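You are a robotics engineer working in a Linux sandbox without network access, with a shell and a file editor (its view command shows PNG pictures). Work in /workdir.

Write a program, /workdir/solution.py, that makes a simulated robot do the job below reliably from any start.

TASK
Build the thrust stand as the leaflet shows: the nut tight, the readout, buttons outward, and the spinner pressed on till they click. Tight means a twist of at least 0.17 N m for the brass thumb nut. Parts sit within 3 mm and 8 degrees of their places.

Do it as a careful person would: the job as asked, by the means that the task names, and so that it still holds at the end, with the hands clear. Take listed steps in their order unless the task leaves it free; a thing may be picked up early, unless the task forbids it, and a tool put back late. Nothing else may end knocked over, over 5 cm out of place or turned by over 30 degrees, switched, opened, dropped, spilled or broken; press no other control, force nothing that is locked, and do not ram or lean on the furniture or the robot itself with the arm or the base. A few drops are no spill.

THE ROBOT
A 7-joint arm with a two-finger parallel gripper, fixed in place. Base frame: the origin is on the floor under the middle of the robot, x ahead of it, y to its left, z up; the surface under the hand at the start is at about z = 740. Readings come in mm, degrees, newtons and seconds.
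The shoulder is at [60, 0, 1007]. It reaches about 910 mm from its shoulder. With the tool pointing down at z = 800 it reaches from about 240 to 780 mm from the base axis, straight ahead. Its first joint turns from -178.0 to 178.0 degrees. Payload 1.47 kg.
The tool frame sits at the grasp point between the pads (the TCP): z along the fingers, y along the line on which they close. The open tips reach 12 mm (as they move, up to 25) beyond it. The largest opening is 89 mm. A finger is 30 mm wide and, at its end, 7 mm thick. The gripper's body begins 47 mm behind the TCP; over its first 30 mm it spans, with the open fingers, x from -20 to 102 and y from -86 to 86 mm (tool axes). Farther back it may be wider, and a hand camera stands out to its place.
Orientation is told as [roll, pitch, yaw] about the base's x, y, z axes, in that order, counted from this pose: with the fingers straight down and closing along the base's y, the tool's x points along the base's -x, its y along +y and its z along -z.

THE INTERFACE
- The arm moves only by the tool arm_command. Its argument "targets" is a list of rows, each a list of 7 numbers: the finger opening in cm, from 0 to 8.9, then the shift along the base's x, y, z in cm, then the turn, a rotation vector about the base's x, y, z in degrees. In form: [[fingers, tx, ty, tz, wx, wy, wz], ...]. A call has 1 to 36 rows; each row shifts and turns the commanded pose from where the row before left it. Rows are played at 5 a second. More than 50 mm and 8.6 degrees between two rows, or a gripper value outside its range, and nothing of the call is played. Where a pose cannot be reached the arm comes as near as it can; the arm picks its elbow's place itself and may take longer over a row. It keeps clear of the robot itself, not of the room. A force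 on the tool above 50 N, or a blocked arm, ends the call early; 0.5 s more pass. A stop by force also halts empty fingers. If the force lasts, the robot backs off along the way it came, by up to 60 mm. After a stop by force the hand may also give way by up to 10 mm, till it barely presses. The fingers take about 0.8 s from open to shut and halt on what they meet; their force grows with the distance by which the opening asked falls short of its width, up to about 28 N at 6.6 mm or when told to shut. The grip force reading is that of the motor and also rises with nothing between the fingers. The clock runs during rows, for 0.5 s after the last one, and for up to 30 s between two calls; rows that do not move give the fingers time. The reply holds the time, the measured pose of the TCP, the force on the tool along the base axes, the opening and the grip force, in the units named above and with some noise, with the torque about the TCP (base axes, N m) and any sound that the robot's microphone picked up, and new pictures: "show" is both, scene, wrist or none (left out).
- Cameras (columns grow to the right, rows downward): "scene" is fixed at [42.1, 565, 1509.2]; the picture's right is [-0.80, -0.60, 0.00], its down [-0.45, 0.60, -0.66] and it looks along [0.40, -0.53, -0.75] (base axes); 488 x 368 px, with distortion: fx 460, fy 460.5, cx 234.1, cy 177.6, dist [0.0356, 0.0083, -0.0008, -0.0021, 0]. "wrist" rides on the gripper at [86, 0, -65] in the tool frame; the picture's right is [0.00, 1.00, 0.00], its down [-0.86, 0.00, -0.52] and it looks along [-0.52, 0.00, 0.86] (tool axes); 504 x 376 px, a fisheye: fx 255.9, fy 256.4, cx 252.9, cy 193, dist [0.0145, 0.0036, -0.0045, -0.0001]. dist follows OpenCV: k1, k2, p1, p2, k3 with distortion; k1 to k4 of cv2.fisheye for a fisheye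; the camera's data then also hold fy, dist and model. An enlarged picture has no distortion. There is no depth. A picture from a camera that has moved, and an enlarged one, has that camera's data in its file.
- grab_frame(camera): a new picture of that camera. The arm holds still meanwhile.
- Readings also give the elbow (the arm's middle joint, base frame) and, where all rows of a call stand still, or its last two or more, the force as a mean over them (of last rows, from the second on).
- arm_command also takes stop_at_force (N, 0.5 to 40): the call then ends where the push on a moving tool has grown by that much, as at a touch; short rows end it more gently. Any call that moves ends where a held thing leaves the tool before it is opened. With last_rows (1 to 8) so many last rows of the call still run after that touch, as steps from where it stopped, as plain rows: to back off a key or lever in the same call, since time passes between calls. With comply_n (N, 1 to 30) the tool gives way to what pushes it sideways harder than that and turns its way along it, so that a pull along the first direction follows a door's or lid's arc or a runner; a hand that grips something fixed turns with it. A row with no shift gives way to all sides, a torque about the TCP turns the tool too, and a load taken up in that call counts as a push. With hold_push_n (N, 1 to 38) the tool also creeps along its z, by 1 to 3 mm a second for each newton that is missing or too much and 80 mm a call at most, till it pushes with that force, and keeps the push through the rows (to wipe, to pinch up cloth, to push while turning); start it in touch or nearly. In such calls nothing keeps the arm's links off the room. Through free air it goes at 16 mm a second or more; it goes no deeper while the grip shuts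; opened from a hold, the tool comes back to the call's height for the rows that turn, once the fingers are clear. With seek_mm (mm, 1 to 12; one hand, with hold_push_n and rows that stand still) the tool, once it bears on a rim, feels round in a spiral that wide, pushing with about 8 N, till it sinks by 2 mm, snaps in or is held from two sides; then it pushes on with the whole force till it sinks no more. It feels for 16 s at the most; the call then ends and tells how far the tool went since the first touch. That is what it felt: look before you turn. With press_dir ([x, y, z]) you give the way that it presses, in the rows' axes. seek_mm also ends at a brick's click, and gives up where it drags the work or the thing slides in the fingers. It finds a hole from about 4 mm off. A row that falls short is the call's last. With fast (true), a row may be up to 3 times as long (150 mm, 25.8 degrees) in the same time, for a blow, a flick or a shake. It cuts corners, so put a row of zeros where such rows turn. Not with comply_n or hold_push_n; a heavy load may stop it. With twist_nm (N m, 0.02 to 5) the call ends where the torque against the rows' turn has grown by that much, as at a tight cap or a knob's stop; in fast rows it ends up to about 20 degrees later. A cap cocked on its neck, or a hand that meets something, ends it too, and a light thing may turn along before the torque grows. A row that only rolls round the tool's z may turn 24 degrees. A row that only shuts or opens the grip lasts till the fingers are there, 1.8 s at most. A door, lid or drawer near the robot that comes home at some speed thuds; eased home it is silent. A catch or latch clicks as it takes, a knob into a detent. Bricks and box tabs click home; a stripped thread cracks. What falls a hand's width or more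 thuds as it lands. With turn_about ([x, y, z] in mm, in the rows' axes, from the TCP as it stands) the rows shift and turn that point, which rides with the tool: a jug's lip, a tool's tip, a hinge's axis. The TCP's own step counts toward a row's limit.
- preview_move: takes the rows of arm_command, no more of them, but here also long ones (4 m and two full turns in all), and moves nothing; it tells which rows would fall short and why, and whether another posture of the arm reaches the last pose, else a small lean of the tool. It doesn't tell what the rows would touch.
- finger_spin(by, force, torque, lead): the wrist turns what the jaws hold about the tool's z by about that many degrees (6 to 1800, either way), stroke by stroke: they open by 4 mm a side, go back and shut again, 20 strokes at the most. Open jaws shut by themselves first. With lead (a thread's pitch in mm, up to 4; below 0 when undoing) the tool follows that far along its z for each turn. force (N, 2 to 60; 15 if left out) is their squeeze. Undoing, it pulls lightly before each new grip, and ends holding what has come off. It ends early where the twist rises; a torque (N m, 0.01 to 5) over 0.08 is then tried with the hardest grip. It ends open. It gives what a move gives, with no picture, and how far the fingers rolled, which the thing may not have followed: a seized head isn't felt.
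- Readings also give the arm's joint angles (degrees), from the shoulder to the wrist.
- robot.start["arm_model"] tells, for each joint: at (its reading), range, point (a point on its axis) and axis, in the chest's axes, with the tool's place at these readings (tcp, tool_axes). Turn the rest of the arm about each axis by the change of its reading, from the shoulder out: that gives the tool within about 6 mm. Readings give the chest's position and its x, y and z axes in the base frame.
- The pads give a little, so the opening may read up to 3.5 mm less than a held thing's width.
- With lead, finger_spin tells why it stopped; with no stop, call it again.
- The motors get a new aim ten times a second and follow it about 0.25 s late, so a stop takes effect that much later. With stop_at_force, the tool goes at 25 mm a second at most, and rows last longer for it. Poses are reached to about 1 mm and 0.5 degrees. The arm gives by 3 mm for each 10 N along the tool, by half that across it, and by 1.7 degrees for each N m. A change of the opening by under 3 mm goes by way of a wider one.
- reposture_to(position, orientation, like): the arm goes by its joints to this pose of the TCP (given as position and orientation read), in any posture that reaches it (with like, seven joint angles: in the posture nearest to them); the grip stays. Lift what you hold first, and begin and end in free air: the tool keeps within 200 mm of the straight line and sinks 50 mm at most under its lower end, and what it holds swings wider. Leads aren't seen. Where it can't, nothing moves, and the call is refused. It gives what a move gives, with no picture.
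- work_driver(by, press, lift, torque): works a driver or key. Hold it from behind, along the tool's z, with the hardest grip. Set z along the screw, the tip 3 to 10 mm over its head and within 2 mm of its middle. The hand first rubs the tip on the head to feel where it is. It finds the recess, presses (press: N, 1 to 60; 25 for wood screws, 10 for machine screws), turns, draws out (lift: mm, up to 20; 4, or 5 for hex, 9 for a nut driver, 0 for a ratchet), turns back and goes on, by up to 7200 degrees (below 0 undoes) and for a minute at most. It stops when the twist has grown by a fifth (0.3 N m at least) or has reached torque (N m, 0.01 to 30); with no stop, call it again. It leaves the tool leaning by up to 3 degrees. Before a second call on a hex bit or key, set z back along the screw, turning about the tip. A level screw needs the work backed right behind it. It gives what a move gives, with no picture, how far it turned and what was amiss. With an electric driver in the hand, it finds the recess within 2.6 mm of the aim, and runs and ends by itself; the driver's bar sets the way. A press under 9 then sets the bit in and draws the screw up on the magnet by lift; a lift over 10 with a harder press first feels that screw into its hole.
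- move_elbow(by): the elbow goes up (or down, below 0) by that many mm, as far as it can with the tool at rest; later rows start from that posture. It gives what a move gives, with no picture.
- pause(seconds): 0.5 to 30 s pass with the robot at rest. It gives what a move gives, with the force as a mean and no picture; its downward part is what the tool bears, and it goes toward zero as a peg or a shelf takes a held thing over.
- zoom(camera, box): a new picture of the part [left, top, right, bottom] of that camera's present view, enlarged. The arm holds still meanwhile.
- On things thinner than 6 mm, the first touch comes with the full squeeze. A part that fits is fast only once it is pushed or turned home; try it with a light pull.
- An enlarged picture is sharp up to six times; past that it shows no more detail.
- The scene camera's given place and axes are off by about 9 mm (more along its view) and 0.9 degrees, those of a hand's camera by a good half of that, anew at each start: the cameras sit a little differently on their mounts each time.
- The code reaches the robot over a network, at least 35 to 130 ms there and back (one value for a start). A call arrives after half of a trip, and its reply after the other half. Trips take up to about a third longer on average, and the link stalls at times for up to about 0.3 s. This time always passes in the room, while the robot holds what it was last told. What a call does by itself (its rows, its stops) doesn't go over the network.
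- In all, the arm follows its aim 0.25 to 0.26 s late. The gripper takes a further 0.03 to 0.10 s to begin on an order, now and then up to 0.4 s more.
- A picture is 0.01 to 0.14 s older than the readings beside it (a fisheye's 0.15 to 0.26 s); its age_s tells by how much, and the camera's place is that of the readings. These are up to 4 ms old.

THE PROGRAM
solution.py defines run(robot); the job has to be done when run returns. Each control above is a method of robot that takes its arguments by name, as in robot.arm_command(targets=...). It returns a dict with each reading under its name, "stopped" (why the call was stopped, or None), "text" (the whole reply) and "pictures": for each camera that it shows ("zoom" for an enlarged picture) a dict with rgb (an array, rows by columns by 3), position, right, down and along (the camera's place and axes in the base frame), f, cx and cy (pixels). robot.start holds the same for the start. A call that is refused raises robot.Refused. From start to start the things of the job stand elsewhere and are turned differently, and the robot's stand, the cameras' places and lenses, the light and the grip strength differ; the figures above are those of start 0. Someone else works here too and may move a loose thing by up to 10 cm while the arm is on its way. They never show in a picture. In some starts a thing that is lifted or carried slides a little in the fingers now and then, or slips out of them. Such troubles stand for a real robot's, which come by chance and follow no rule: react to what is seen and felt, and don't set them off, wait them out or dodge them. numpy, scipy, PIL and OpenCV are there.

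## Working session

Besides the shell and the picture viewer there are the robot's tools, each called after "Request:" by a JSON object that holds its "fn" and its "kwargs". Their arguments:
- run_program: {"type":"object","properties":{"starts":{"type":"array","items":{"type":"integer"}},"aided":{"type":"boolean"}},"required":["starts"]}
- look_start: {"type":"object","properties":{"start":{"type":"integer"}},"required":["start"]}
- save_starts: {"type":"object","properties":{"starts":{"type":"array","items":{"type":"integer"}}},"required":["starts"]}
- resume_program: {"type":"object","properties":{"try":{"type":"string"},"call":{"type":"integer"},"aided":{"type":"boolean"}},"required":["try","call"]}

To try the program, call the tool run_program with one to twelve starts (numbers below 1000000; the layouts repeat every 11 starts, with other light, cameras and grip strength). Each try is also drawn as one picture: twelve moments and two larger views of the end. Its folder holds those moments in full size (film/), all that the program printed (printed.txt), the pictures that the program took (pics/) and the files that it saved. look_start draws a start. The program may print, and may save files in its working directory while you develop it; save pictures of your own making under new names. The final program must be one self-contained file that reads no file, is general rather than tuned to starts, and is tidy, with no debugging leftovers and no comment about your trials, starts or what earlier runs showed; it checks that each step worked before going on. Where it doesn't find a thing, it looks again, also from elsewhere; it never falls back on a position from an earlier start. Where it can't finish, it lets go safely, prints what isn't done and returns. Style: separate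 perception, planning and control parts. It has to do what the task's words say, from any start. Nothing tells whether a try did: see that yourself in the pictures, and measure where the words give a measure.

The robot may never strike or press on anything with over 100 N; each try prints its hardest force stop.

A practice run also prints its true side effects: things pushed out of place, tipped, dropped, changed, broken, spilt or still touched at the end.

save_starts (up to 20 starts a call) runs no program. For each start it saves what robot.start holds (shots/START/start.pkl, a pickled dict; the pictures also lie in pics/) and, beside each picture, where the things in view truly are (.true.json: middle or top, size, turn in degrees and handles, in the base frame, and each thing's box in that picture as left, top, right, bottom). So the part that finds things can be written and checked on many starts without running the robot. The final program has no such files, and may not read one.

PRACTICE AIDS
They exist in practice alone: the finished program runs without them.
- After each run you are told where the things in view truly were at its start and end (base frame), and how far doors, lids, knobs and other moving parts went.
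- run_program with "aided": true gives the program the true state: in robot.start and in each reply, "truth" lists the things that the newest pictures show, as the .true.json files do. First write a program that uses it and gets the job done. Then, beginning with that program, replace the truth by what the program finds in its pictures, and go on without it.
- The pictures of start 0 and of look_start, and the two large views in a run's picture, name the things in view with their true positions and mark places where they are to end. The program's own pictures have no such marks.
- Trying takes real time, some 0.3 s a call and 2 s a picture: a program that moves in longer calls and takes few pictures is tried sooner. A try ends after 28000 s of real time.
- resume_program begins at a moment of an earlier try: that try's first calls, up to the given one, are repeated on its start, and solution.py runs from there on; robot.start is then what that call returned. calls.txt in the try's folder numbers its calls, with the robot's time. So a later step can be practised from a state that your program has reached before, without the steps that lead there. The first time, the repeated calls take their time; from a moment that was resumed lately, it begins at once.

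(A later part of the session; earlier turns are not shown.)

Request:
{"fn": "run_program", "kwargs": {"starts": [1,3,5,8,9], "aided": true}}

```text
start 1: the program ran to its end; ended at 886 s after 511 calls; force stops 0; side effects: none; picture: runs/032_start1/film.png
truly, at the start (base frame, mm): thrust stand base middle [530.0, 181.0, 778.0], turned -92.0 degrees; load cell middle [412.0, 133.0, 763.0], turned -135.0 degrees; motor post middle [640.0, 424.0, 783.0], turned 135.0 degrees; test motor middle [688.0, -63.0, 776.0], turned 119.0 degrees; green test propeller middle [612.0, -2.0, 757.0], turned -77.0 degrees; brass thumb nut middle [722.0, 300.0, 747.0], turned 30.0 degrees; spinner cap middle [564.0, -115.0, 752.0], turned -14.0 degrees; readout module middle [433.0, 430.0, 758.0], turned -77.0 degrees; grey work board middle [560.0, 180.0, 749.0], turned -92.0 degrees
truly, at the end (base frame, mm): thrust stand base middle [530.0, 181.0, 778.0], turned -92.0 degrees; load cell middle [412.0, 133.0, 763.0], turned -135.0 degrees; motor post middle [640.0, 424.0, 783.0], turned 135.0 degrees; test motor middle [688.0, -63.0, 776.0], turned 119.0 degrees; green test propeller middle [570.0, 380.0, 753.0], turned 137.0 degrees; brass thumb nut middle [722.0, 300.0, 747.0], turned 30.0 degrees; spinner cap middle [564.0, -115.0, 752.0], turned -14.0 degrees; readout module middle [433.0, 430.0, 758.0], turned -77.0 degrees; grey work board middle [560.0, 180.0, 749.0], turned -92.0 degrees; thrust stand leaflet middle [880.0, 131.0, 873.0], turned -98.0 degrees
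state [0. 0. 1.]
state [ 0. -0.  1.]
state [-0. -0.  1.]
state [ 0. -0.  1.]
state [-0. -0.  1.]
the arm did not get there
state [-0.  0.  1.]
state [-0.02 -0.99  0.17]
state [-0. -0.  1.]
state [-0. -0.  1.]
state [0.02 0.99 0.13]
state [-0.  0.  1.]
state [-0. -0.  1.]
state [-0. -0.  1.]
stopped in row 7: the held thing left the tool; the commanded pose is now the measured one
state [-0. -0.  1.]
state [-0. -0.  1.]
Not done: readout, load cell, thumb nut, motor post, motor, propeller, spinner

start 3: the program ran to its end; ended at 838 s after 531 calls; force stops 0; side effects: none; picture: runs/032_start3/film.png
truly, at the start (base frame, mm): thrust stand base middle [554.0, 227.0, 778.0], turned -89.0 degrees; load cell middle [538.0, 396.0, 763.0], turned -87.0 degrees; motor post middle [699.0, 342.0, 783.0], turned 153.0 degrees; test motor middle [712.0, 23.0, 776.0], turned 132.0 degrees; green test propeller middle [647.0, 48.0, 757.0], turned -74.0 degrees; brass thumb nut middle [468.0, 532.0, 747.0], turned -87.0 degrees; spinner cap middle [699.0, 78.0, 760.0], turned 177.0 degrees; readout module middle [437.0, 324.0, 757.0], turned 0.0 degrees; grey work board middle [584.0, 227.0, 749.0], turned -89.0 degrees
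truly, at the end (base frame, mm): thrust stand base middle [554.0, 227.0, 778.0], turned -89.0 degrees; test motor middle [712.0, 23.0, 776.0], turned 132.0 degrees; green test propeller middle [552.0, 65.0, 753.0], turned 137.0 degrees; spinner cap middle [699.0, 78.0, 760.0], turned 177.0 degrees; readout module middle [437.0, 324.0, 757.0], turned 0.0 degrees; grey work board middle [584.0, 227.0, 749.0], turned -89.0 degrees; folded orange t-shirt middle [553.0, -215.0, 771.0], turned -89.0 degrees; folded orange t-shirt middle [562.0, -222.0, 750.0], turned -91.0 degrees; thrust stand leaflet middle [888.0, 241.0, 873.0], turned -83.0 degrees
state [0. 0. 1.]
state [-0.  0.  1.]
state [-0. -0.  1.]
state [-0. -0.  1.]
state [ 0. -0.  1.]
state [-0. -0.  1.]
state [-0.01  0.99 -0.11]
state [0. 0. 1.]
stopped in row 9: the held thing left the tool; the commanded pose is now the measured one
state [ 0. -0.  1.]
state [-0. -0.  1.]
state [-0. -0.  1.]
state [-0. -0.  1.]
state [-0. -0.  1.]
state [ 0. -0.  1.]
state [-0. -0.  1.]
Not done: readout, load cell, thumb nut, motor post, motor, propeller, spinner

start 5: the program ran to its end; ended at 815 s after 496 calls; force stops 0; side effects: none; picture: runs/032_start5/film.png
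truly, at the start (base frame, mm): thrust stand base middle [488.0, 134.0, 778.0], turned -91.0 degrees; load cell middle [433.0, 329.0, 763.0], turned 59.0 degrees; motor post middle [505.0, 247.0, 783.0], turned -140.0 degrees; test motor middle [593.0, -163.0, 768.0], turned -92.0 degrees; green test propeller middle [574.0, -48.0, 757.0], turned -76.0 degrees; brass thumb nut middle [560.0, 324.0, 755.0], turned -110.0 degrees; spinner cap middle [400.0, 229.0, 760.0], turned -36.0 degrees; readout module middle [569.0, 252.0, 758.0], turned 176.0 degrees; grey work board middle [518.0, 133.0, 749.0], turned -91.0 degrees
truly, at the end (base frame, mm): thrust stand base middle [488.0, 134.0, 778.0], turned -91.0 degrees; load cell middle [433.0, 329.0, 763.0], turned 59.0 degrees; motor post middle [505.0, 247.0, 783.0], turned -140.0 degrees; test motor middle [593.0, -163.0, 768.0], turned -92.0 degrees; green test propeller middle [485.0, -30.0, 753.0], turned 125.0 degrees; brass thumb nut middle [560.0, 324.0, 755.0], turned -110.0 degrees; spinner cap middle [400.0, 229.0, 760.0], turned -36.0 degrees; readout module middle [569.0, 252.0, 758.0], turned 176.0 degrees; grey work board middle [518.0, 133.0, 749.0], turned -91.0 degrees; folded orange t-shirt middle [503.0, -315.0, 771.0], turned -89.0 degrees; folded orange t-shirt middle [512.0, -322.0, 750.0], turned -91.0 degrees; thrust stand leaflet middle [832.0, 98.0, 873.0], turned -97.0 degrees
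state [0. 0. 1.]
state [-0.03 -0.99  0.1 ]
state [0. 0. 1.]
state [0. 0. 1.]
state [-0.01  0.98 -0.17]
state [ 0. -0.  1.]
state [-0. -0.  1.]
state [ 0. -0.  1.]
state [-0.  0.  1.]
state [-0.01  0.99 -0.16]
state [-0.  0.  1.]
state [-0.  0.  1.]
state [0.02 0.99 0.13]
state [0. 0. 1.]
state [ 0. -0.  1.]
Not done: readout, load cell, thumb nut, motor post, motor, propeller, spinner

start 8: the program ran to its end; ended at 783 s after 515 calls; force stops 0; side effects: none; picture: runs/032_start8/film.png
truly, at the start (base frame, mm): thrust stand base middle [440.0, 135.0, 778.0], turned -90.0 degrees; load cell middle [349.0, 332.0, 763.0], turned 77.0 degrees; motor post middle [634.0, 205.0, 775.0], turned -171.0 degrees; test motor middle [332.0, 204.0, 776.0], turned -54.0 degrees; green test propeller middle [530.0, -45.0, 757.0], turned -75.0 degrees; brass thumb nut middle [565.0, 367.0, 755.0], turned -17.0 degrees; spinner cap middle [446.0, -18.0, 760.0], turned 103.0 degrees; readout module middle [372.0, 429.0, 750.0], turned -137.0 degrees; folded orange t-shirt middle [453.0, -315.0, 771.0], turned -89.0 degrees; folded orange t-shirt middle [462.0, -322.0, 750.0], turned -91.0 degrees; grey work board middle [470.0, 135.0, 749.0], turned -90.0 degrees
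truly, at the end (base frame, mm): thrust stand base middle [440.0, 135.0, 778.0], turned -90.0 degrees; load cell middle [349.0, 332.0, 763.0], turned 77.0 degrees; motor post middle [634.0, 205.0, 775.0], turned -171.0 degrees; test motor middle [332.0, 204.0, 776.0], turned -54.0 degrees; green test propeller middle [468.0, 329.0, 753.0], turned -65.0 degrees; brass thumb nut middle [565.0, 367.0, 755.0], turned -17.0 degrees; spinner cap middle [446.0, -18.0, 760.0], turned 103.0 degrees; readout module middle [372.0, 429.0, 750.0], turned -137.0 degrees; grey work board middle [470.0, 135.0, 749.0], turned -90.0 degrees; thrust stand leaflet middle [792.0, 83.0, 873.0], turned -82.0 degrees
state [0. 0. 1.]
state [-0.02 -0.99  0.14]
state [-0. -0.  1.]
state [ 0. -0.  1.]
state [0.01 0.99 0.16]
state [-0. -0.  1.]
state [-0.  0.  1.]
state [ 0. -0.  1.]
state [-0. -0.  1.]
state [-0.04 -0.99  0.17]
state [-0. -0.  1.]
state [0. 0. 1.]
state [-0. -0.  1.]
state [0.01 0.99 0.14]
state [0.01 0.99 0.17]
state [0. 0. 1.]
Not done: readout, load cell, thumb nut, motor post, motor, propeller, spinner

start 9: the program ran to its end; ended at 894 s after 548 calls; force stops 0; side effects: none; picture: runs/032_start9/film.png
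truly, at the start (base frame, mm): thrust stand base middle [545.0, 90.0, 778.0], turned -87.0 degrees; load cell middle [583.0, 386.0, 755.0], turned -169.0 degrees; motor post middle [514.0, 337.0, 783.0], turned 53.0 degrees; test motor middle [551.0, -74.0, 776.0], turned 21.0 degrees; green test propeller middle [643.0, -86.0, 757.0], turned -72.0 degrees; brass thumb nut middle [441.0, 196.0, 755.0], turned -52.0 degrees; spinner cap middle [438.0, 137.0, 760.0], turned 159.0 degrees; readout module middle [461.0, 306.0, 758.0], turned 87.0 degrees; grey work board middle [575.0, 91.0, 749.0], turned -87.0 degrees; thrust stand leaflet middle [852.0, 76.0, 873.0], turned -89.0 degrees; folded orange t-shirt middle [553.0, -365.0, 771.0], turned -89.0 degrees; folded orange t-shirt middle [562.0, -372.0, 750.0], turned -91.0 degrees
truly, at the end (base frame, mm): thrust stand base middle [545.0, 90.0, 778.0], turned -87.0 degrees; load cell middle [583.0, 386.0, 755.0], turned -169.0 degrees; motor post middle [514.0, 337.0, 783.0], turned 53.0 degrees; test motor middle [551.0, -74.0, 776.0], turned 21.0 degrees; green test propeller middle [614.0, 273.0, 753.0], turned -54.0 degrees; brass thumb nut middle [441.0, 196.0, 755.0], turned -52.0 degrees; spinner cap middle [438.0, 137.0, 760.0], turned 159.0 degrees; readout module middle [461.0, 306.0, 758.0], turned 87.0 degrees; grey work board middle [575.0, 91.0, 749.0], turned -87.0 degrees; thrust stand leaflet middle [852.0, 76.0, 873.0], turned -89.0 degrees
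state [-0. -0.  1.]
there is no clear way
state [-0. -0.  1.]
state [ 0. -0.  1.]
state [-0.  0.  1.]
state [-0. -0.  1.]
state [-0.  0.  1.]
state [0.02 0.99 0.15]
state [-0.  0.  1.]
state [-0.  0.  1.]
state [-0.  0.  1.]
state [-0.  0.  1.]
state [-0. -0.  1.]
state [-0. -0.  1.]
state [-0. -0.  1.]
state [0.01 0.99 0.15]
state [-0.  0.  1.]
Not done: readout, load cell, thumb nut, motor post, motor, propeller, spinner
```

```bash
cd /workdir; sed -n 1,360p src/d_see.py
```

```text
# ======================================================================================================
# Perception
# ======================================================================================================

def ramp(value, zero, one):
    return np.clip((value - zero) / (one - zero), 0, 1)


def colour_map(rgb, name):
    """How much each pixel is of a colour, from 0 to 1."""
    hue, saturation, value = cv2.split(cv2.cvtColor(rgb / 255, cv2.COLOR_RGB2HSV))
    if name == "black":
        return ramp(value, 0.33, 0.23)
    if name == "light":
        return ramp(saturation, 0.35, 0.25) * ramp(value, 0.15, 0.24)
    middle, width, paleness = HUES[name]
    vivid = ramp(saturation, paleness, 1.4 * paleness) * ramp(value, 0.08, 0.16)
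    return ramp(np.abs(wrapped(hue - middle)), width + 5, width) * vivid


def unhidden(eye, points, blockers):
    """Which points can be seen from eye past the (shape, pose) pairs of blockers."""
    seen = np.ones(len(points), bool)
    rays = points - eye
    lengths = (rays * rays).sum(1)
    for shape, frame in blockers:
        offset = apply(frame, shape.middle) - eye
        nearest = rays * np.clip(rays @ offset / lengths, 0, 1)[:, None] - offset
        close = seen & ((nearest * nearest).sum(1) < shape.radius ** 2)
        if close.any():
            local = inverse(frame)
            seen[close] = ~shape.hides(apply(local, eye), apply(local, points[close]))
    return seen


@dataclass
class Rig:
    """The true wrist camera as seen from the place that the robot gives for it."""
    correction: np.ndarray = field(default_factory=pose)


def given_tool(picture):
    """The tool's pose as it follows from the place that the robot gives for a wrist picture."""
    axes = Rotation.from_matrix(np.c_[picture["right"], picture["down"], picture["along"]]).as_matrix()
    return pose(axes, picture["position"]) @ inverse(CAMERA_IN_TOOL)


class View:
    """One enlarged picture of the wrist camera."""

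    def __init__(self, picture, rig, opening):
        self.rgb = picture["rgb"]
        self.f, self.centre = picture["f"], np.array([picture["cx"], picture["cy"]])
        self.tool, self.rig = given_tool(picture), rig
        self.given = self.tool @ CAMERA_IN_TOOL
        self.size = np.array(self.rgb.shape[1::-1])
        self.fingers = fingers_shape(round(opening))

    @property
    def frame(self):
        return self.given @ self.rig.correction

    @property
    def eye(self):
        return self.frame[:3, 3]

    def project(self, points):
        """Pixels and depths of points."""
        local = apply(inverse(self.frame), points)
        depth = np.maximum(local[..., 2], 1.0)
        return local[..., :2] / depth[..., None] * self.f + self.centre, depth

    def sample(self, image, points, shifts):
        """The values of an image of this view at points, a row for each shift of them."""
        frame = self.frame
        points, shifts = (np.float32(some @ frame[:3, :3]) for some in (points - frame[:3, 3], shifts))
        x, y, depth = (shifts[:, None, axis] + points[:, axis] for axis in range(3))
        scale = np.float32(self.f) / np.maximum(depth, 1)
        return cv2.remap(image, x * scale + float(self.centre[0]), y * scale + float(self.centre[1]), cv2.INTER_LINEAR)

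    def rays(self, pixels):
        flat = (np.asarray(pixels, float) - self.centre) / self.f
        return unit(np.concatenate([flat, np.ones_like(flat[..., :1])], -1) @ self.frame[:3, :3].T)

    def on_level(self, pixels, z):
        """Where the rays of pixels meet the level z."""
        rays = self.rays(pixels)
        return self.eye + rays * ((z - self.eye[2]) / np.minimum(rays[..., 2:], -1e-3))

    def scale(self, point):
        """Pixels for each mm at a point."""
        return self.f / float(self.project(point)[1])

    def inside(self, pixels):
        return ((pixels > 3) & (pixels < self.size - 4)).all(-1)

    def sees(self, points, blockers=()):
        """Which points are in the picture and behind neither the fingers nor a (shape, pose) of blockers."""
        points = np.atleast_2d(points)
        pixels = self.project(points)[0]
        seen = self.inside(pixels)
        if np.any(seen):
            seen[seen] = unhidden(self.eye, points[seen], [(self.fingers, self.tool)] + list(blockers))
        return seen

    def blurred(self, sigma):
        return self._blurred(round(sigma, 1))

    @lru_cache(maxsize=8)
    def _blurred(self, sigma):
        return cv2.GaussianBlur(np.float32(self.rgb), (0, 0), sigma)

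    @lru_cache(maxsize=30)
    def colour(self, name):
        return colour_map(self.blurred(0.7), name)

    def edge_field(self, sigma):
        """Thin edges, spread by sigma pixels, as vectors of their strength and their doubled direction."""
        return self._spread_edges(1.3 ** round(np.log(max(sigma, 0.9)) / np.log(1.3)))

    @lru_cache(maxsize=14)
    def _spread_edges(self, sigma):
        return cv2.GaussianBlur(self._thin_edges(), (0, 0), sigma) * (2.5 * sigma)

    def bumps(self, radius):
        """How much whiter a round spot of about radius pixels is than what lies around it on every side."""
        disc = cv2.getStructuringElement(cv2.MORPH_ELLIPSE, (2 * round(0.4 * radius) + 1,) * 2)
        body, reach = cv2.morphologyEx(self.blurred(0.7).min(2), cv2.MORPH_OPEN, disc), round(1.7 * radius)
        ends = [np.round(reach * (1 + facing(angle)[:2])).astype(int).tolist() for angle in range(0, 360, 45)]
        spokes = [cv2.line(np.zeros((2 * reach + 1,) * 2, np.uint8), (reach, reach), end, 1) for end in ends]
        around = np.max([cv2.erode(body, spoke) for spoke in spokes], 0)
        return cv2.GaussianBlur(np.sqrt((body - around) / (body + 20)), (0, 0), 0.5 * radius)

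    @lru_cache(maxsize=12)
    def _thin_edges(self):
        image = self.blurred(1.0)
        dx, dy = (cv2.Sobel(image, cv2.CV_32F, *order, scale=1 / 8) for order in ((1, 0), (0, 1)))
        xx, yy, xy = (dx * dx).sum(2), (dy * dy).sum(2), (dx * dy).sum(2)
        angle = np.arctan2(2 * xy, xx - yy) / 2
        slope = np.sqrt(np.hypot(xx - yy, 2 * xy))
        columns, rows = np.meshgrid(*(np.arange(n, dtype=np.float32) for n in self.size))
        ahead, astern = (cv2.remap(slope, columns + s * np.cos(angle), rows + s * np.sin(angle), cv2.INTER_LINEAR)
                         for s in (1, -1))
        strength = ramp(slope, 2.5, 9) * (slope >= ahead) * (slope > astern)
        return np.dstack([strength * np.cos(2 * angle), strength * np.sin(2 * angle)]).astype(np.float32)


def agreement(shape, frame, views, blur, shifts=np.zeros((1, 3)), samples=90, blockers=()):
    """How well the views show a shape at a pose, from 0 to 1, for each shift of that pose.

    blur is how far, in mm, an edge may lie from where it is expected.
    """
    edge_sum, edge_count = np.zeros(len(shifts)), 0
    colour_sum, colour_count = np.zeros((len(COLOURS), len(shifts))), np.zeros((len(COLOURS), 1))
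    middle = apply(frame, shape.middle)
    for view in views:
        eye = apply(inverse(frame), view.eye)
        (points, tangents), (spots, kinds) = shape.outline(eye, samples), shape.colours(eye)
        points, tangents, spots = apply(frame, points), tangents @ frame[:3, :3].T, apply(frame, spots)
        edges_seen, spots_seen = np.split(view.sees(np.r_[points, spots], blockers), [len(points)])
        if edges_seen.any():
            points, tangents = points[edges_seen], tangents[edges_seen]
            u, v = unit(view.project(points + 0.1 * tangents)[0] - view.project(points)[0]).T.astype(np.float32)
            found = view.sample(view.edge_field(blur * view.scale(middle)), points, shifts)
            edge_sum += np.clip(found[..., 0] * (v * v - u * u) - found[..., 1] * (2 * u * v), 0, 1).sum(1)
            edge_count += len(points)
        for kind in np.unique(kinds[spots_seen]):
            these = spots[spots_seen & (kinds == kind)]
            colour_sum[kind] += view.sample(view.colour(COLOURS[kind]), these, shifts).sum(1)
            colour_count[kind] += len(these)
    weight = np.minimum(colour_count, 6)
    shares = 0.1 + 0.9 * colour_sum / np.maximum(colour_count, 1)
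    colour = np.exp((weight * np.log(shares)).sum(0) / (weight.sum() + 1))
    return edge_sum / (edge_count + 0.15 * samples) * colour ** 0.7


def match_edges(shape, frame, view, reach, blockers=()):
    """Finds the picture's edges within about reach mm of a shape's outline.

    Gives the outline's points, the normals of the planes through the eye and the edges found, the points'
    distances from those planes, and weights.
    """
    points, tangents = shape.outline(apply(inverse(frame), view.eye))
    points, tangents = apply(frame, points), tangents @ frame[:3, :3].T
    seen = view.sees(points, blockers)
    if not seen.any():
        return np.zeros((0, 3)), np.zeros((0, 3)), np.zeros(0), np.zeros(0)
    points, tangents = points[seen], tangents[seen]
    pixels, depth = view.project(points)
    along = unit(view.project(points + 0.1 * tangents)[0] - pixels)
    across = along[:, ::-1] * (-1, 1)
    step = max(0.5, reach * view.f / np.median(depth) / 10)
    steps = np.arange(-12, 13)
    profile = 0
    for aside in (-2, 0, 2):
        at = (pixels + aside * step * along)[:, None] + step * steps[:, None] * across[:, None]
        at = at.astype(np.float32)
        profile = profile + cv2.remap(view.blurred(max(0.6, 0.7 * step)), at[..., 0], at[..., 1], cv2.INTER_LINEAR,
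                                      borderMode=cv2.BORDER_REPLICATE) / 3
    slope = np.linalg.norm(profile[:, 2:] - profile[:, :-2], axis=2)
    before, here, after = slope[:, :-2], slope[:, 1:-1], slope[:, 2:]
    merit = np.sqrt(here) * (here >= after) * (here > before) * np.exp(-0.5 * (steps[2:-2] / 6) ** 2)
    best = (np.arange(len(points)), merit.argmax(1))
    fraction = 0.5 * (before - after)[best] / np.minimum((before - 2 * here + after)[best], -1e-6)
    found = pixels + (step * (steps[2:-2][best[1]] + np.clip(fraction, -1, 1)))[:, None] * across
    normals = unit(np.cross(view.rays(found), view.rays(found + along)))
    return points, normals, ((points - view.eye) * normals).sum(1), ramp(here[best], 4, 20) * (merit[best] > 0)


def _motion_rows(points, normals, frame):
    """How the distances grow as the points shift along, and turn about, the axes of a frame."""
    axes = frame[:3, :3]
    return np.c_[normals @ axes, np.radians(np.cross(points - frame[:3, 3], normals)) @ axes]


def _robust_step(rows, distances, weights, reach, stiffness, so_far):
    """The least-squares step that passes over stray edges, with springs that resist the whole way so far."""
    step = np.zeros(rows.shape[1])
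    for spread in (0.6, 0.45, 0.3, 0.25, 0.25):
        kept = weights / (1 + ((distances + rows @ step) / (spread * reach)) ** 2) ** 2
        normal = rows.T @ (rows * kept[:, None]) + np.diag(stiffness + 0.05)
        step = -np.linalg.solve(normal, rows.T @ (kept * distances) + stiffness * so_far)
    return step


SURE = 0.55
FAR = 30.0
UNKNOWN_HEADROOM = 290.0
STAND_HEADROOM = 200.0
LOOSE_HEADROOM = 88.0
CARRY_HEADROOM = 44.0
GROUND_ALLOWANCE = 3.5
FREE = np.zeros(6)
LEVEL = np.array([0, 0, 0, 1e4, 1e4, 0])
SLIDING = np.array([0, 0, 1e4, 1e4, 1e4, 0])


def refine(shape, frame, views, reaches, stiffness=FREE, axes=np.eye(3), blockers=()):
    """Moves a pose till the shape's outline lies on the edges of the views; stiffness is along axes."""
    so_far = np.zeros(6)
    for reach in reaches:
        pivot = pose(axes, apply(frame, shape.middle))
        matches = [match_edges(shape, frame, view, reach, blockers) for view in views]
        points, normals, distances, weights = (np.concatenate(column) for column in zip(*matches))
        step = _robust_step(_motion_rows(points, normals, pivot), distances, weights, reach, stiffness, so_far)
        frame = nudged(pivot, step) @ inverse(pivot) @ frame
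        so_far += step
    return frame


def grid(reach, step, heights=(0,)):
    line = np.arange(-round(reach / step), round(reach / step) + 1) * step
    return np.array([(x, y, z) for x in line for y in line for z in heights], float)


def best_shift(shape, frame, views, blur, shifts, blockers=()):
    """The best agreement among shifts of a pose, and that pose."""
    scores = agreement(shape, frame, views, blur, shifts, blockers=blockers)
    return float(scores.max()), shifted(frame, shifts[scores.argmax()])


def ranked(results):
    return sorted(results, key=lambda result: -result[0])


def quality(shape, frame, views, blockers=(), blur=0.6):
    """The agreement of a fitted pose, with its edges held to about half a millimetre."""
    return float(agreement(shape, frame, views, blur, samples=250, blockers=blockers)[0])


def turned_about(frame, pivot, rotation):
    return pose(rotation, pivot - rotation @ pivot) @ frame


def calibrate(rig, base, views):
    """Corrects the camera's mount from views of the level base, and gives the base's pose."""
    fits = []
    for view in views:
        shifts = grid(15, 1.5) @ view.frame[:3, :3].T
        fit = best_shift(BASE, base, [view], 2.0, shifts)[1]
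        fits.append(refine(BASE, fit, [view], (4, 3, 2, 1.5, 1.2), np.array([0, 0, 0, 1, 1, 1.0])))
    for reach in (1.5, 1.2, 0.8, 0.8):
        matches = []
        for view, fit in zip(views, fits):
            points, normals, _, weights = match_edges(BASE, fit, view, reach)
            matches.append((apply(inverse(fit), points), normals @ view.frame[:3, :3], weights))
        for spread in (12, 4, reach):
            rows, distances = [], []
            for view, (points, normals, _) in zip(views, matches):
                points, normals = apply(base, points), normals @ view.frame[:3, :3].T
                rows.append(np.c_[_motion_rows(points, normals, base), -_motion_rows(points, normals, view.frame)])
                distances.append(((points - view.eye) * normals).sum(1))
            weights = np.concatenate([match[2] for match in matches])
            step = _robust_step(np.vstack(rows), np.concatenate(distances), weights, spread,
                                np.r_[LEVEL, FREE], np.zeros(12))
            base, rig.correction = nudged(base, step[:6]), nudged(rig.correction, step[6:])
        fits = [base] * len(views)
    return turned_about(base, base[:3, 3], aligning(base[:3, 2], Z))


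class Floor:
    """A level grid over all that the arm can reach, onto which pictures are laid."""
    STEP = 5.0

    def __init__(self, views, z, blockers=()):
        xs, ys = np.arange(100, 1100, self.STEP), np.arange(-900, 900, self.STEP)
        self.points = np.dstack(np.meshgrid(xs, ys, indexing="ij") + (np.full((len(xs), len(ys)), float(z)),))
        flat = self.points.reshape(-1, 3)
        self.views = views
        self.seen = [view.sees(flat, blockers).reshape(self.points.shape[:2]) for view in views]
        self.pixels = [view.project(self.points)[0].astype(np.float32) for view in views]

    def mean(self, image_of, doubt=0.2):
        """The mean over the views of image_of(view, pixels for each mm); doubt lowers it where few views see."""
        total = 0
        for view, seen, pixels in zip(self.views, self.seen, self.pixels):
            image = image_of(view, view.scale(view.on_level(view.size / 2, self.points[0, 0, 2])))
            total = total + seen * cv2.remap(image, pixels[..., 0], pixels[..., 1], cv2.INTER_LINEAR)
        return np.float32(total / (np.sum(self.seen, 0) + doubt))

    def colour(self, name, spread):
        return self.mean(lambda view, scale: cv2.GaussianBlur(view.colour(name), (0, 0), spread * scale))

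    def bars(self, length, width):
        """How clearly all four sides of a bar of that size show around each point, whichever way it lies."""
        grey = self.mean(lambda view, scale: view.blurred(1.5 * scale)[..., 1], doubt=1e-3)
        slopes = np.dstack(np.gradient(np.log(grey + 20)))
        slopes *= cv2.erode(np.uint8(np.any(self.seen, 0)), np.ones((3, 3)))[..., None]
        best = 0
        for angle in range(0, 180, 10):
            along, across, support = facing(angle)[:2], facing(angle + 90)[:2], 1
            for normal, run, out, span in ((across, along, width, length), (along, across, length, width - 8)):
                edges = np.float32(np.sqrt(ramp(np.abs(slopes @ normal) - 0.5 * np.abs(slopes @ run), 0, 0.08)))
                for side in (out * normal, -out * normal):
                    ends = 12 + (side + np.outer((1, -1), span * run))[:, ::-1] / (2 * self.STEP)
                    line = cv2.line(np.zeros((25, 25)), *np.int32(np.round(16 * ends)).tolist(), 1, shift=4)
                    support = support * cv2.filter2D(edges, -1, line / line.sum()).clip(0)
            best = np.maximum(best, support)
        return np.sqrt(best)

    def peaks(self, scores, apart, least):
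        """The (score, point) of the local maxima of scores, the highest first."""
        scores, size = np.float32(scores), 2 * int(apart / self.STEP) + 1
        top = (scores >= cv2.dilate(scores, np.ones((size, size), np.uint8))) & (scores > least)
        return ranked(zip(scores[top], self.points[top]))


def nearest_views(views, point, count, blockers=()):
    """Up to count views that show a point, those that show it best first."""
    around = point + grid(12, 12)
    merits = [(view.sees(around, blockers).mean() * view.scale(point), index) for index, view in enumerate(views)]
    return [views[index] for merit, index in ranked(merits)[:count] if merit > 0]


def find_base(views, table):
    """The pose of the base, found by its blue plate in a view that shows all of it, or None."""
    floor, fits = Floor(views, table + 23), []
    for _, spot in floor.peaks(floor.colour("blue", 45), 100, 0.2)[:2]:
        near = nearest_views(views, spot, 4)
        starts = [pose(turn(Z * yaw), (spot[0], spot[1], table + BOARD_THICKNESS)) for yaw in range(0, 360, 6)]
```

```bash
cd /workdir; sed -n 361,700p src/d_see.py
```

```text
        frame = ranked(best_shift(BASE, start, near, 4, grid(36, 4)) for start in starts)[0][1]
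        frame = refine(BASE, frame, near, (9, 7, 5, 4), LEVEL)
        if any(view.sees(apply(frame, BASE.points)).mean() > 0.85 for view in near):
            fits.append((quality(BASE, frame, near, blur=3), frame))
    fits = ranked(fits)
    return fits[0][1] if fits and fits[0][0] > 0.25 else None


def settle_flat(shape, frame, z, views, blockers):
    """The (quality, pose) of a big thing that stands level at a height, near a pose."""
    frame = shifted(frame, Z * (z - frame[2, 3]))
    turns = [turned_about(frame, apply(frame, shape.middle), turn(Z * yaw)) for yaw in (-2, -1, 0, 1, 2)]
    frame = ranked(best_shift(shape, start, views, 2.5, grid(20, 2.5), blockers) for start in turns)[0][1]
    frame = refine(shape, frame, views, (5, 3, 2), SLIDING, blockers=blockers)
    return quality(shape, frame, views, blockers, blur=2), frame


def find_flat(shape, starts, views, reach, blockers):
    """The (quality, pose) of a big thing that stands level within reach of one of the starts."""
    results = ranked(best_shift(shape, start, views, 7, grid(reach, 9), blockers) for start in starts)
    return ranked(settle_flat(shape, frame, frame[2, 3], views, blockers) for _, frame in results[:3])[0]


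def find_board(views, base):
    starts = [base @ pose(turn(Z * yaw)) for yaw in range(-12, 13, 3)]
    return find_flat(BOARD, starts, views, 90, [(BASE, base)])[1]


def find_leaflet(views, base):
    """The pose of the leaflet, which leans behind the board, or None."""
    places = product(range(-20, 21, 4), (-120, 0, 120))
    starts = [base @ pose(turn(Z * yaw), (x, 250, -BOARD_THICKNESS)) for yaw, x in places]
    score, frame = find_flat(LEAFLET, starts, views, 100, ())
    return frame if score > 0.2 else None


def find_clutter(views, table, blockers):
    """The points of the table that are covered by coloured things too big to be parts of the kit."""
    floor = Floor(views, table + CLUTTER_HEIGHT / 2, blockers)
    cover = floor.mean(lambda view, _: np.max([view.colour(name) for name in HUES if name != "blue"], 0))
    discs = [cv2.getStructuringElement(cv2.MORPH_ELLIPSE, (size, size)) for size in (3, 13)]
    mask = cv2.morphologyEx((cover > 0.4).astype(np.uint8), cv2.MORPH_CLOSE, discs[0])
    for contour in cv2.findContours(mask, cv2.RETR_EXTERNAL, cv2.CHAIN_APPROX_SIMPLE)[0]:
        cv2.drawContours(mask, [contour], 0, 1, cv2.FILLED)
    points = floor.points[cv2.morphologyEx(mask, cv2.MORPH_OPEN, discs[1]) > 0]
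    return cKDTree(points[:, :2]) if len(points) else None


def likely_spots(part, floor, scene):
    """The (score, point) where a part may lie, the likeliest first: by its colour, else by its outline."""
    size = part.shape.high - part.shape.low
    if part.colour == "white":
        scores = floor.mean(lambda view, scale: view.bumps(size[0] / 2 * scale))
    elif part.colour:
        scores = floor.colour(part.colour, 0.5 * part.shape.radius)
    else:
        scores = floor.bars(size[0], size[1] - 1)
    return floor.peaks(scores * scene.plausibility(floor.points), 20, 0.03)


def resting(shape, up, yaw, point):
    """The pose of a shape that lies with its direction up on top, its middle over a point of a surface."""
    rotation = turn(Z * yaw) @ aligning(up, Z)
    middle = rotation @ shape.middle
    return pose(rotation, (point[0] - middle[0], point[1] - middle[1], point[2] - (shape.points @ up).min()))


def rest_of(part, frame):
    """The direction of the part, in its own frame, that would be on top if it lay level."""
    up = frame[2, :3]
    if part.turns == 0 and abs(up[2]) < 0.7:
        return turn(Z * heading(up)) @ part.rests[-1]
    return max((X, -X, Y, -Y, Z, -Z), key=lambda direction: direction @ up)


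def levelled(part, frame):
    """The pose turned about the part's middle till it lies level."""
    return turned_about(frame, apply(frame, part.shape.middle), aligning(frame[:3, :3] @ rest_of(part, frame), Z))


def rough_poses(part, point, levels, views, reach, blockers, rests):
    """(Agreement, pose) of a part that rests on one of levels within reach of a point, the best first."""
    shape, results = part.shape, []
    blur = float(np.clip(shape.radius / 9, 1.5, 3))
    shifts = grid(reach, 1.3 * blur, np.subtract(levels, levels[0]))
    for up in rests:
        span = 360 if abs(up[2]) < 0.99 else 360 / part.turns if part.turns else 1
        for yaw in np.arange(0, span, 10 if shape.radius > 25 else 15):
            frame = resting(shape, up, yaw, (point[0], point[1], levels[0]))
            results.append(best_shift(shape, frame, views, blur, shifts, blockers))
    return ranked(results)


def polish(part, frame, views, blockers, reaches=(3, 2, 1.3, 0.8, 0.8)):
    """Fits a part both level and freely, and gives the quality and pose of the one that the views bear out."""
    free = refine(part.shape, frame, views, reaches, blockers=blockers)
    level = refine(part.shape, levelled(part, free), views, reaches[1:], LEVEL, blockers=blockers)
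    free_quality, level_quality = (quality(part.shape, fit, views, blockers) for fit in (free, level))
    return (free_quality, free) if free_quality > level_quality + 0.05 else (level_quality, level)


def best_lean(shape, frame, views, blockers):
    """The best (agreement, pose) that is reached by leaning and shifting a pose step by step."""
    blur = float(np.clip(shape.radius / 15, 1, 1.5))
    shifts = grid(3.5 * blur, 1.2 * blur, np.arange(-3, 4) * 1.2 * blur)
    best = (0.0, frame)
    for _ in range(3):
        leans = [turned_about(best[1], apply(best[1], shape.middle), turn(lean)) for lean in grid(12, 12)]
        before, best = best, ranked(best_shift(shape, lean, views, blur, shifts, blockers) for lean in leans)[0]
        if best[0] < 1.05 * before[0] or np.allclose(best[1][:3, :3], before[1][:3, :3]):
            break
    return best


def exact_pose(part, rough, views, blockers):
    """The best (quality, pose) that grows out of rough poses when the part may also lie aslant."""
    seeds = []
    for _, frame in rough:
        if len(seeds) < 4 and all(np.linalg.norm(turn_of(frame[:3, :3] @ s[:3, :3].T)) > 25 for s in seeds):
            seeds.append(frame)
    fits = ranked(best_lean(part.shape, seed, views, blockers) for seed in seeds)
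    return ranked(polish(part, frame, views, blockers) for score, frame in fits if score >= 0.75 * fits[0][0])[0]


def right_way_round(part, fit, views, scene):
    """The best (quality, pose) among a fit and its half turns, for a part whose body looks alike both ways."""
    fits = [fit]
    for axis in () if part.core is None else (X, Y, Z) if part.turns == 1 else (X,):
        twin = nudged(fit[1], np.r_[0, 0, 0, 180 * axis], part.core * Z)
        score, frame = polish(part, twin, views, scene.things(part), (2, 1.3, 0.8))
        fits.append((score - 0.02, frame))
    return ranked((score * (not scene.is_sunk(part, frame)), frame) for score, frame in fits)[0]


@dataclass
class Scene:
    """What is known of the work place.

    places holds the poses of the parts that have been seen; headroom is the height over the table that
    the hand keeps on its way, for the sake of what has not been seen or has been moved since.
    """
    table: float = TABLE_HEIGHT
    base: np.ndarray = None
    board: np.ndarray = None
    leaflet: np.ndarray = None
    peg: np.ndarray = None
    clutter: cKDTree = None
    headroom: float = UNKNOWN_HEADROOM
    places: dict = field(default_factory=dict)
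    fitted: list = field(default_factory=list)

    def things(self, skip=None):
        """The (shape, pose) of all that stands on the board or the table."""
        things = [(BASE, self.base), (LEAFLET, self.leaflet), (PEG, self.peg)]
        things += [(part.shape, frame) for part, frame in self.places.items() if part is not skip]
        return [thing for thing in things if thing[1] is not None]

    def middle(self, part):
        return apply(self.places[part], part.shape.middle)

    def is_on_edge(self, part):
        """Whether a part is the propeller and stands on the edges of its blades."""
        return part is PROPELLER and abs(self.places[part][2, 2]) < 0.5

    def neighbours(self, part):
        """The parts of later steps that lie near a part, the nearest first."""
        gaps = [(other.shape.radius - np.linalg.norm(self.middle(other) - self.middle(part)), other)
                for other in STEPS[STEPS.index(part) + 1:] if other in self.places]
        return [other for gap, other in ranked(gaps) if gap > -75]

    def plausibility(self, points):
        """How likely a loose part is to lie at points: less so on the base, and far from the board."""
        on_base = (np.abs(apply(inverse(self.base), points)[..., :2]) < BASE.high[:2]).all(-1)
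        return np.where(on_base, 0.7, 1) / (1 + (self.off_board(points).clip(0) / 200) ** 2)

    def off_board(self, points):
        """How far points lie beyond the board's border, below 0 on the board."""
        return (np.abs(apply(inverse(self.board), points)[..., :2]) - np.divide(BOARD_SIZE, 2)).max(-1)

    def levels(self, part, point, radius):
        """The heights at which a part may rest within radius of a point."""
        if self.is_over_seat(part, point, 12) and point[2] > self.seats(part)[0][2, 3]:
            return list(self.seats(part)[0][2, 3] + np.arange(0, part.entry + 2, 4.0))
        decks = [(other.shape, self.places[other], 20.0) for other in (CELL, READOUT) if other in self.fitted]
        levels, covered = [], False
        for shape, frame, top in decks + [(BASE, self.base, BASE_THICKNESS), (BOARD, self.board, 0.0)]:
            outside = np.max(np.abs(apply(inverse(frame), point) - shape.middle)[:2] - (shape.high - shape.middle)[:2])
            if outside < radius and not covered:
                levels.append(frame[2, 3] + top)
            covered |= outside < -radius
        return levels + [self.table] * (not covered)

    def over_levels(self, part, frame):
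        """How far a part's lowest point is over each of the levels on which it may rest."""
        lowest = apply(frame, part.shape.points)[:, 2].min()
        return [lowest - level for level in self.levels(part, apply(frame, part.shape.middle), part.shape.radius)]

    def is_sunk(self, part, frame):
        """Whether a pose has a part deep in the ground or in what has been built."""
        built = [(other.shape, self.places[other]) for other in self.fitted if other is not part]
        depths = [shape.distance(apply(inverse(place) @ frame, part.shape.points)).min()
                  for shape, place in built + [(BASE, self.base)]]
        return min(*depths, max(self.over_levels(part, frame))) < -5

    def clearance(self, points, radii=0.0, skip=None):
        """The least room, up to FAR, between balls and all but the part skip.

        The table and the board count as a little farther off, since a light touch of them does no harm.
        """
        radii = np.broadcast_to(radii, len(points))
        least = min(FAR, (points[:, 2] - radii).min() - self.table + GROUND_ALLOWANCE)
        for shape, frame in self.things(skip) + [(BOARD, self.board)] * (self.board is not None):
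            local = apply(inverse(frame), points)
            near = np.maximum(shape.low - local, local - shape.high).max(1) < FAR + radii
            if near.any():
                room = (shape.distance(local[near]) - radii[near]).min()
                least = min(least, room + GROUND_ALLOWANCE * (shape is BOARD))
        above = points[:, 2] - radii - self.table - CLUTTER_HEIGHT
        low = above < FAR
        if self.clutter is not None and low.any():
            aside = self.clutter.query(points[low, :2], distance_upper_bound=FAR + LINK_RADIUS)[0] - radii[low]
            least = min(least, np.maximum(aside, above[low]).min())
        return float(least)

    def seats(self, part):
        """The poses at which a part sits right, on its parent as that was last seen."""
        carrier = self.base if part.parent is None else self.places[part.parent]
        rotation = carrier[:3, :3] if part.turns == 4 else self.base[:3, :3]
        count = part.turns or 12
        return [pose(rotation @ turn(Z * 360 * index / count), apply(carrier, part.place)) for index in range(count)]

    def is_over_seat(self, part, point, within):
        """Whether a point is over or under the middle of a part's seat, once that seat has been built."""
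        if part.parent is not None and part.parent not in self.fitted:
            return False
        return np.linalg.norm((apply(self.seats(part)[0], part.shape.middle) - point)[:2]) < within

    def nearest_seat(self, part, frame):
        return min(self.seats(part), key=lambda seat: angle_between(seat[:3, 0], frame[:3, 0]))

    def misfit(self, part):
        """How far a part is from its seat: sideways, upward, in degrees of tilt and in degrees of twist."""
        frame = self.places[part]
        seat = self.nearest_seat(part, frame)
        offset, twist = (frame - seat)[:3, 3], angle_between(frame[:3, 0], seat[:3, 0]) * (part.turns > 0)
        return float(np.linalg.norm(offset[:2])), float(offset[2]), angle_between(frame[:3, 2], Z), twist

    def is_taken(self, point, part):
        """Whether a known thing that could be mistaken for a part stands at a point."""
        if self.clutter is not None and self.clutter.query(point[:2])[0] < 10:
            return True
        unlike = [other.shape for other in self.fitted if part.colour and other.colour != part.colour]
        return any(shape.distance(apply(inverse(frame), [point]))[0] < 5
                   for shape, frame in self.things(part) if shape is not BASE and shape not in unlike)


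def sight_part(part, floor, scene, tried=()):
    """The (merit, pose) of the best match for a part in wide views, away from the points tried."""
    def is_open(point):
        is_new = all(np.linalg.norm((point - other)[:2]) > 15 + 0.3 * part.shape.radius for other in tried)
        return is_new and not scene.is_taken(point, part)

    spots = list(islice((found for found in likely_spots(part, floor, scene) if is_open(found[1] - 8 * Z)), 8))
    best = (0.0, None)
    for rank, (score, spot) in enumerate(spots):
        views, trust = nearest_views(floor.views, spot, 3, scene.things(part)), np.sqrt(score / spots[0][0])
        merit, frame = fit_part(part, spot, 10 + 0.35 * part.shape.radius, views, scene, 0.75 * best[0] / trust)
        if trust * merit > best[0] and is_open(apply(frame, part.shape.middle)):
            best = trust * merit, frame
        if best[0] > SURE - 0.03 * rank:
            break
    return best


def fit_part(part, point, reach, views, scene, least=0.0):
    """The best (quality, pose) of a part that rests within reach of a point; it is tried upright first."""
    blockers, levels = scene.things(part), scene.levels(part, point, part.shape.radius + reach)
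    best = (0.0, None)
    for rests in (part.rests[:1], part.rests[1:]):
        rough = rough_poses(part, point, levels, views, reach, blockers, rests)
        if rough and rough[0][0] > max(least, 0.75 * best[0], 0.12):
            fit = exact_pose(part, rough, views, blockers)
            fit = right_way_round(part, fit, views, scene) if scene.is_sunk(part, fit[1]) else fit
            best = fit if fit[0] > 1.1 * best[0] else best
        if best[0] > SURE and angle_between(best[1][:3, 2], Z) < 1:
            break
    return best


def grounded(part, frame, views, scene):
    """The pose of a loose part, set exactly on the level that it stands on."""
    gap, lean = min(scene.over_levels(part, frame), key=abs), angle_between(frame[2, :3], rest_of(part, frame))
    if abs(gap) > 2.5 or lean > 0.5 or scene.is_over_seat(part, apply(frame, part.shape.middle), 12):
        return frame
    return refine(part.shape, shifted(frame, -gap * Z), views, (1.3, 0.8, 0.8), SLIDING, blockers=scene.things(part))


def held_pose(part, expected, view, anywhere=False):
    """The (quality, pose) of a part between the pads that has sagged a little, or that may have slid anywhere.

    One view hardly tells a shift along the line of sight, so a small shift is put down to gravity.
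    """
    shape, across = part.shape, view.tool[:3, 1]
    ahead = unit(np.cross(across, Z))
    axes, pad = np.c_[ahead, across, np.cross(ahead, across)], apply(view.tool, Z * 18)
    if anywhere:
        starts = [turned_about(expected, pad, turn(across * angle)) for angle in range(-30, 31, 3)]
        shifts = grid(18, 1.2)[:, [0, 2, 1]]
    else:
        starts = [expected @ pose(turn(Z * angle)) for angle in (range(-12, 13, 2) if part is PROPELLER else [0])]
        shifts = np.outer(np.arange(-6, 2.1, 0.5), Z)
    start = ranked(best_shift(shape, start, [view], 1.0, shifts @ axes.T) for start in starts)[0][1]
    stiffness = np.array([0.05 if anywhere else 8.0, 0.5, 0.05, 0.5, 0.1, 0.5])
    fit = refine(shape, start, [view], (2, 1.5, 1.5, 1.2, 1, 1), stiffness, axes)
    return quality(shape, fit, [view]), fit
```

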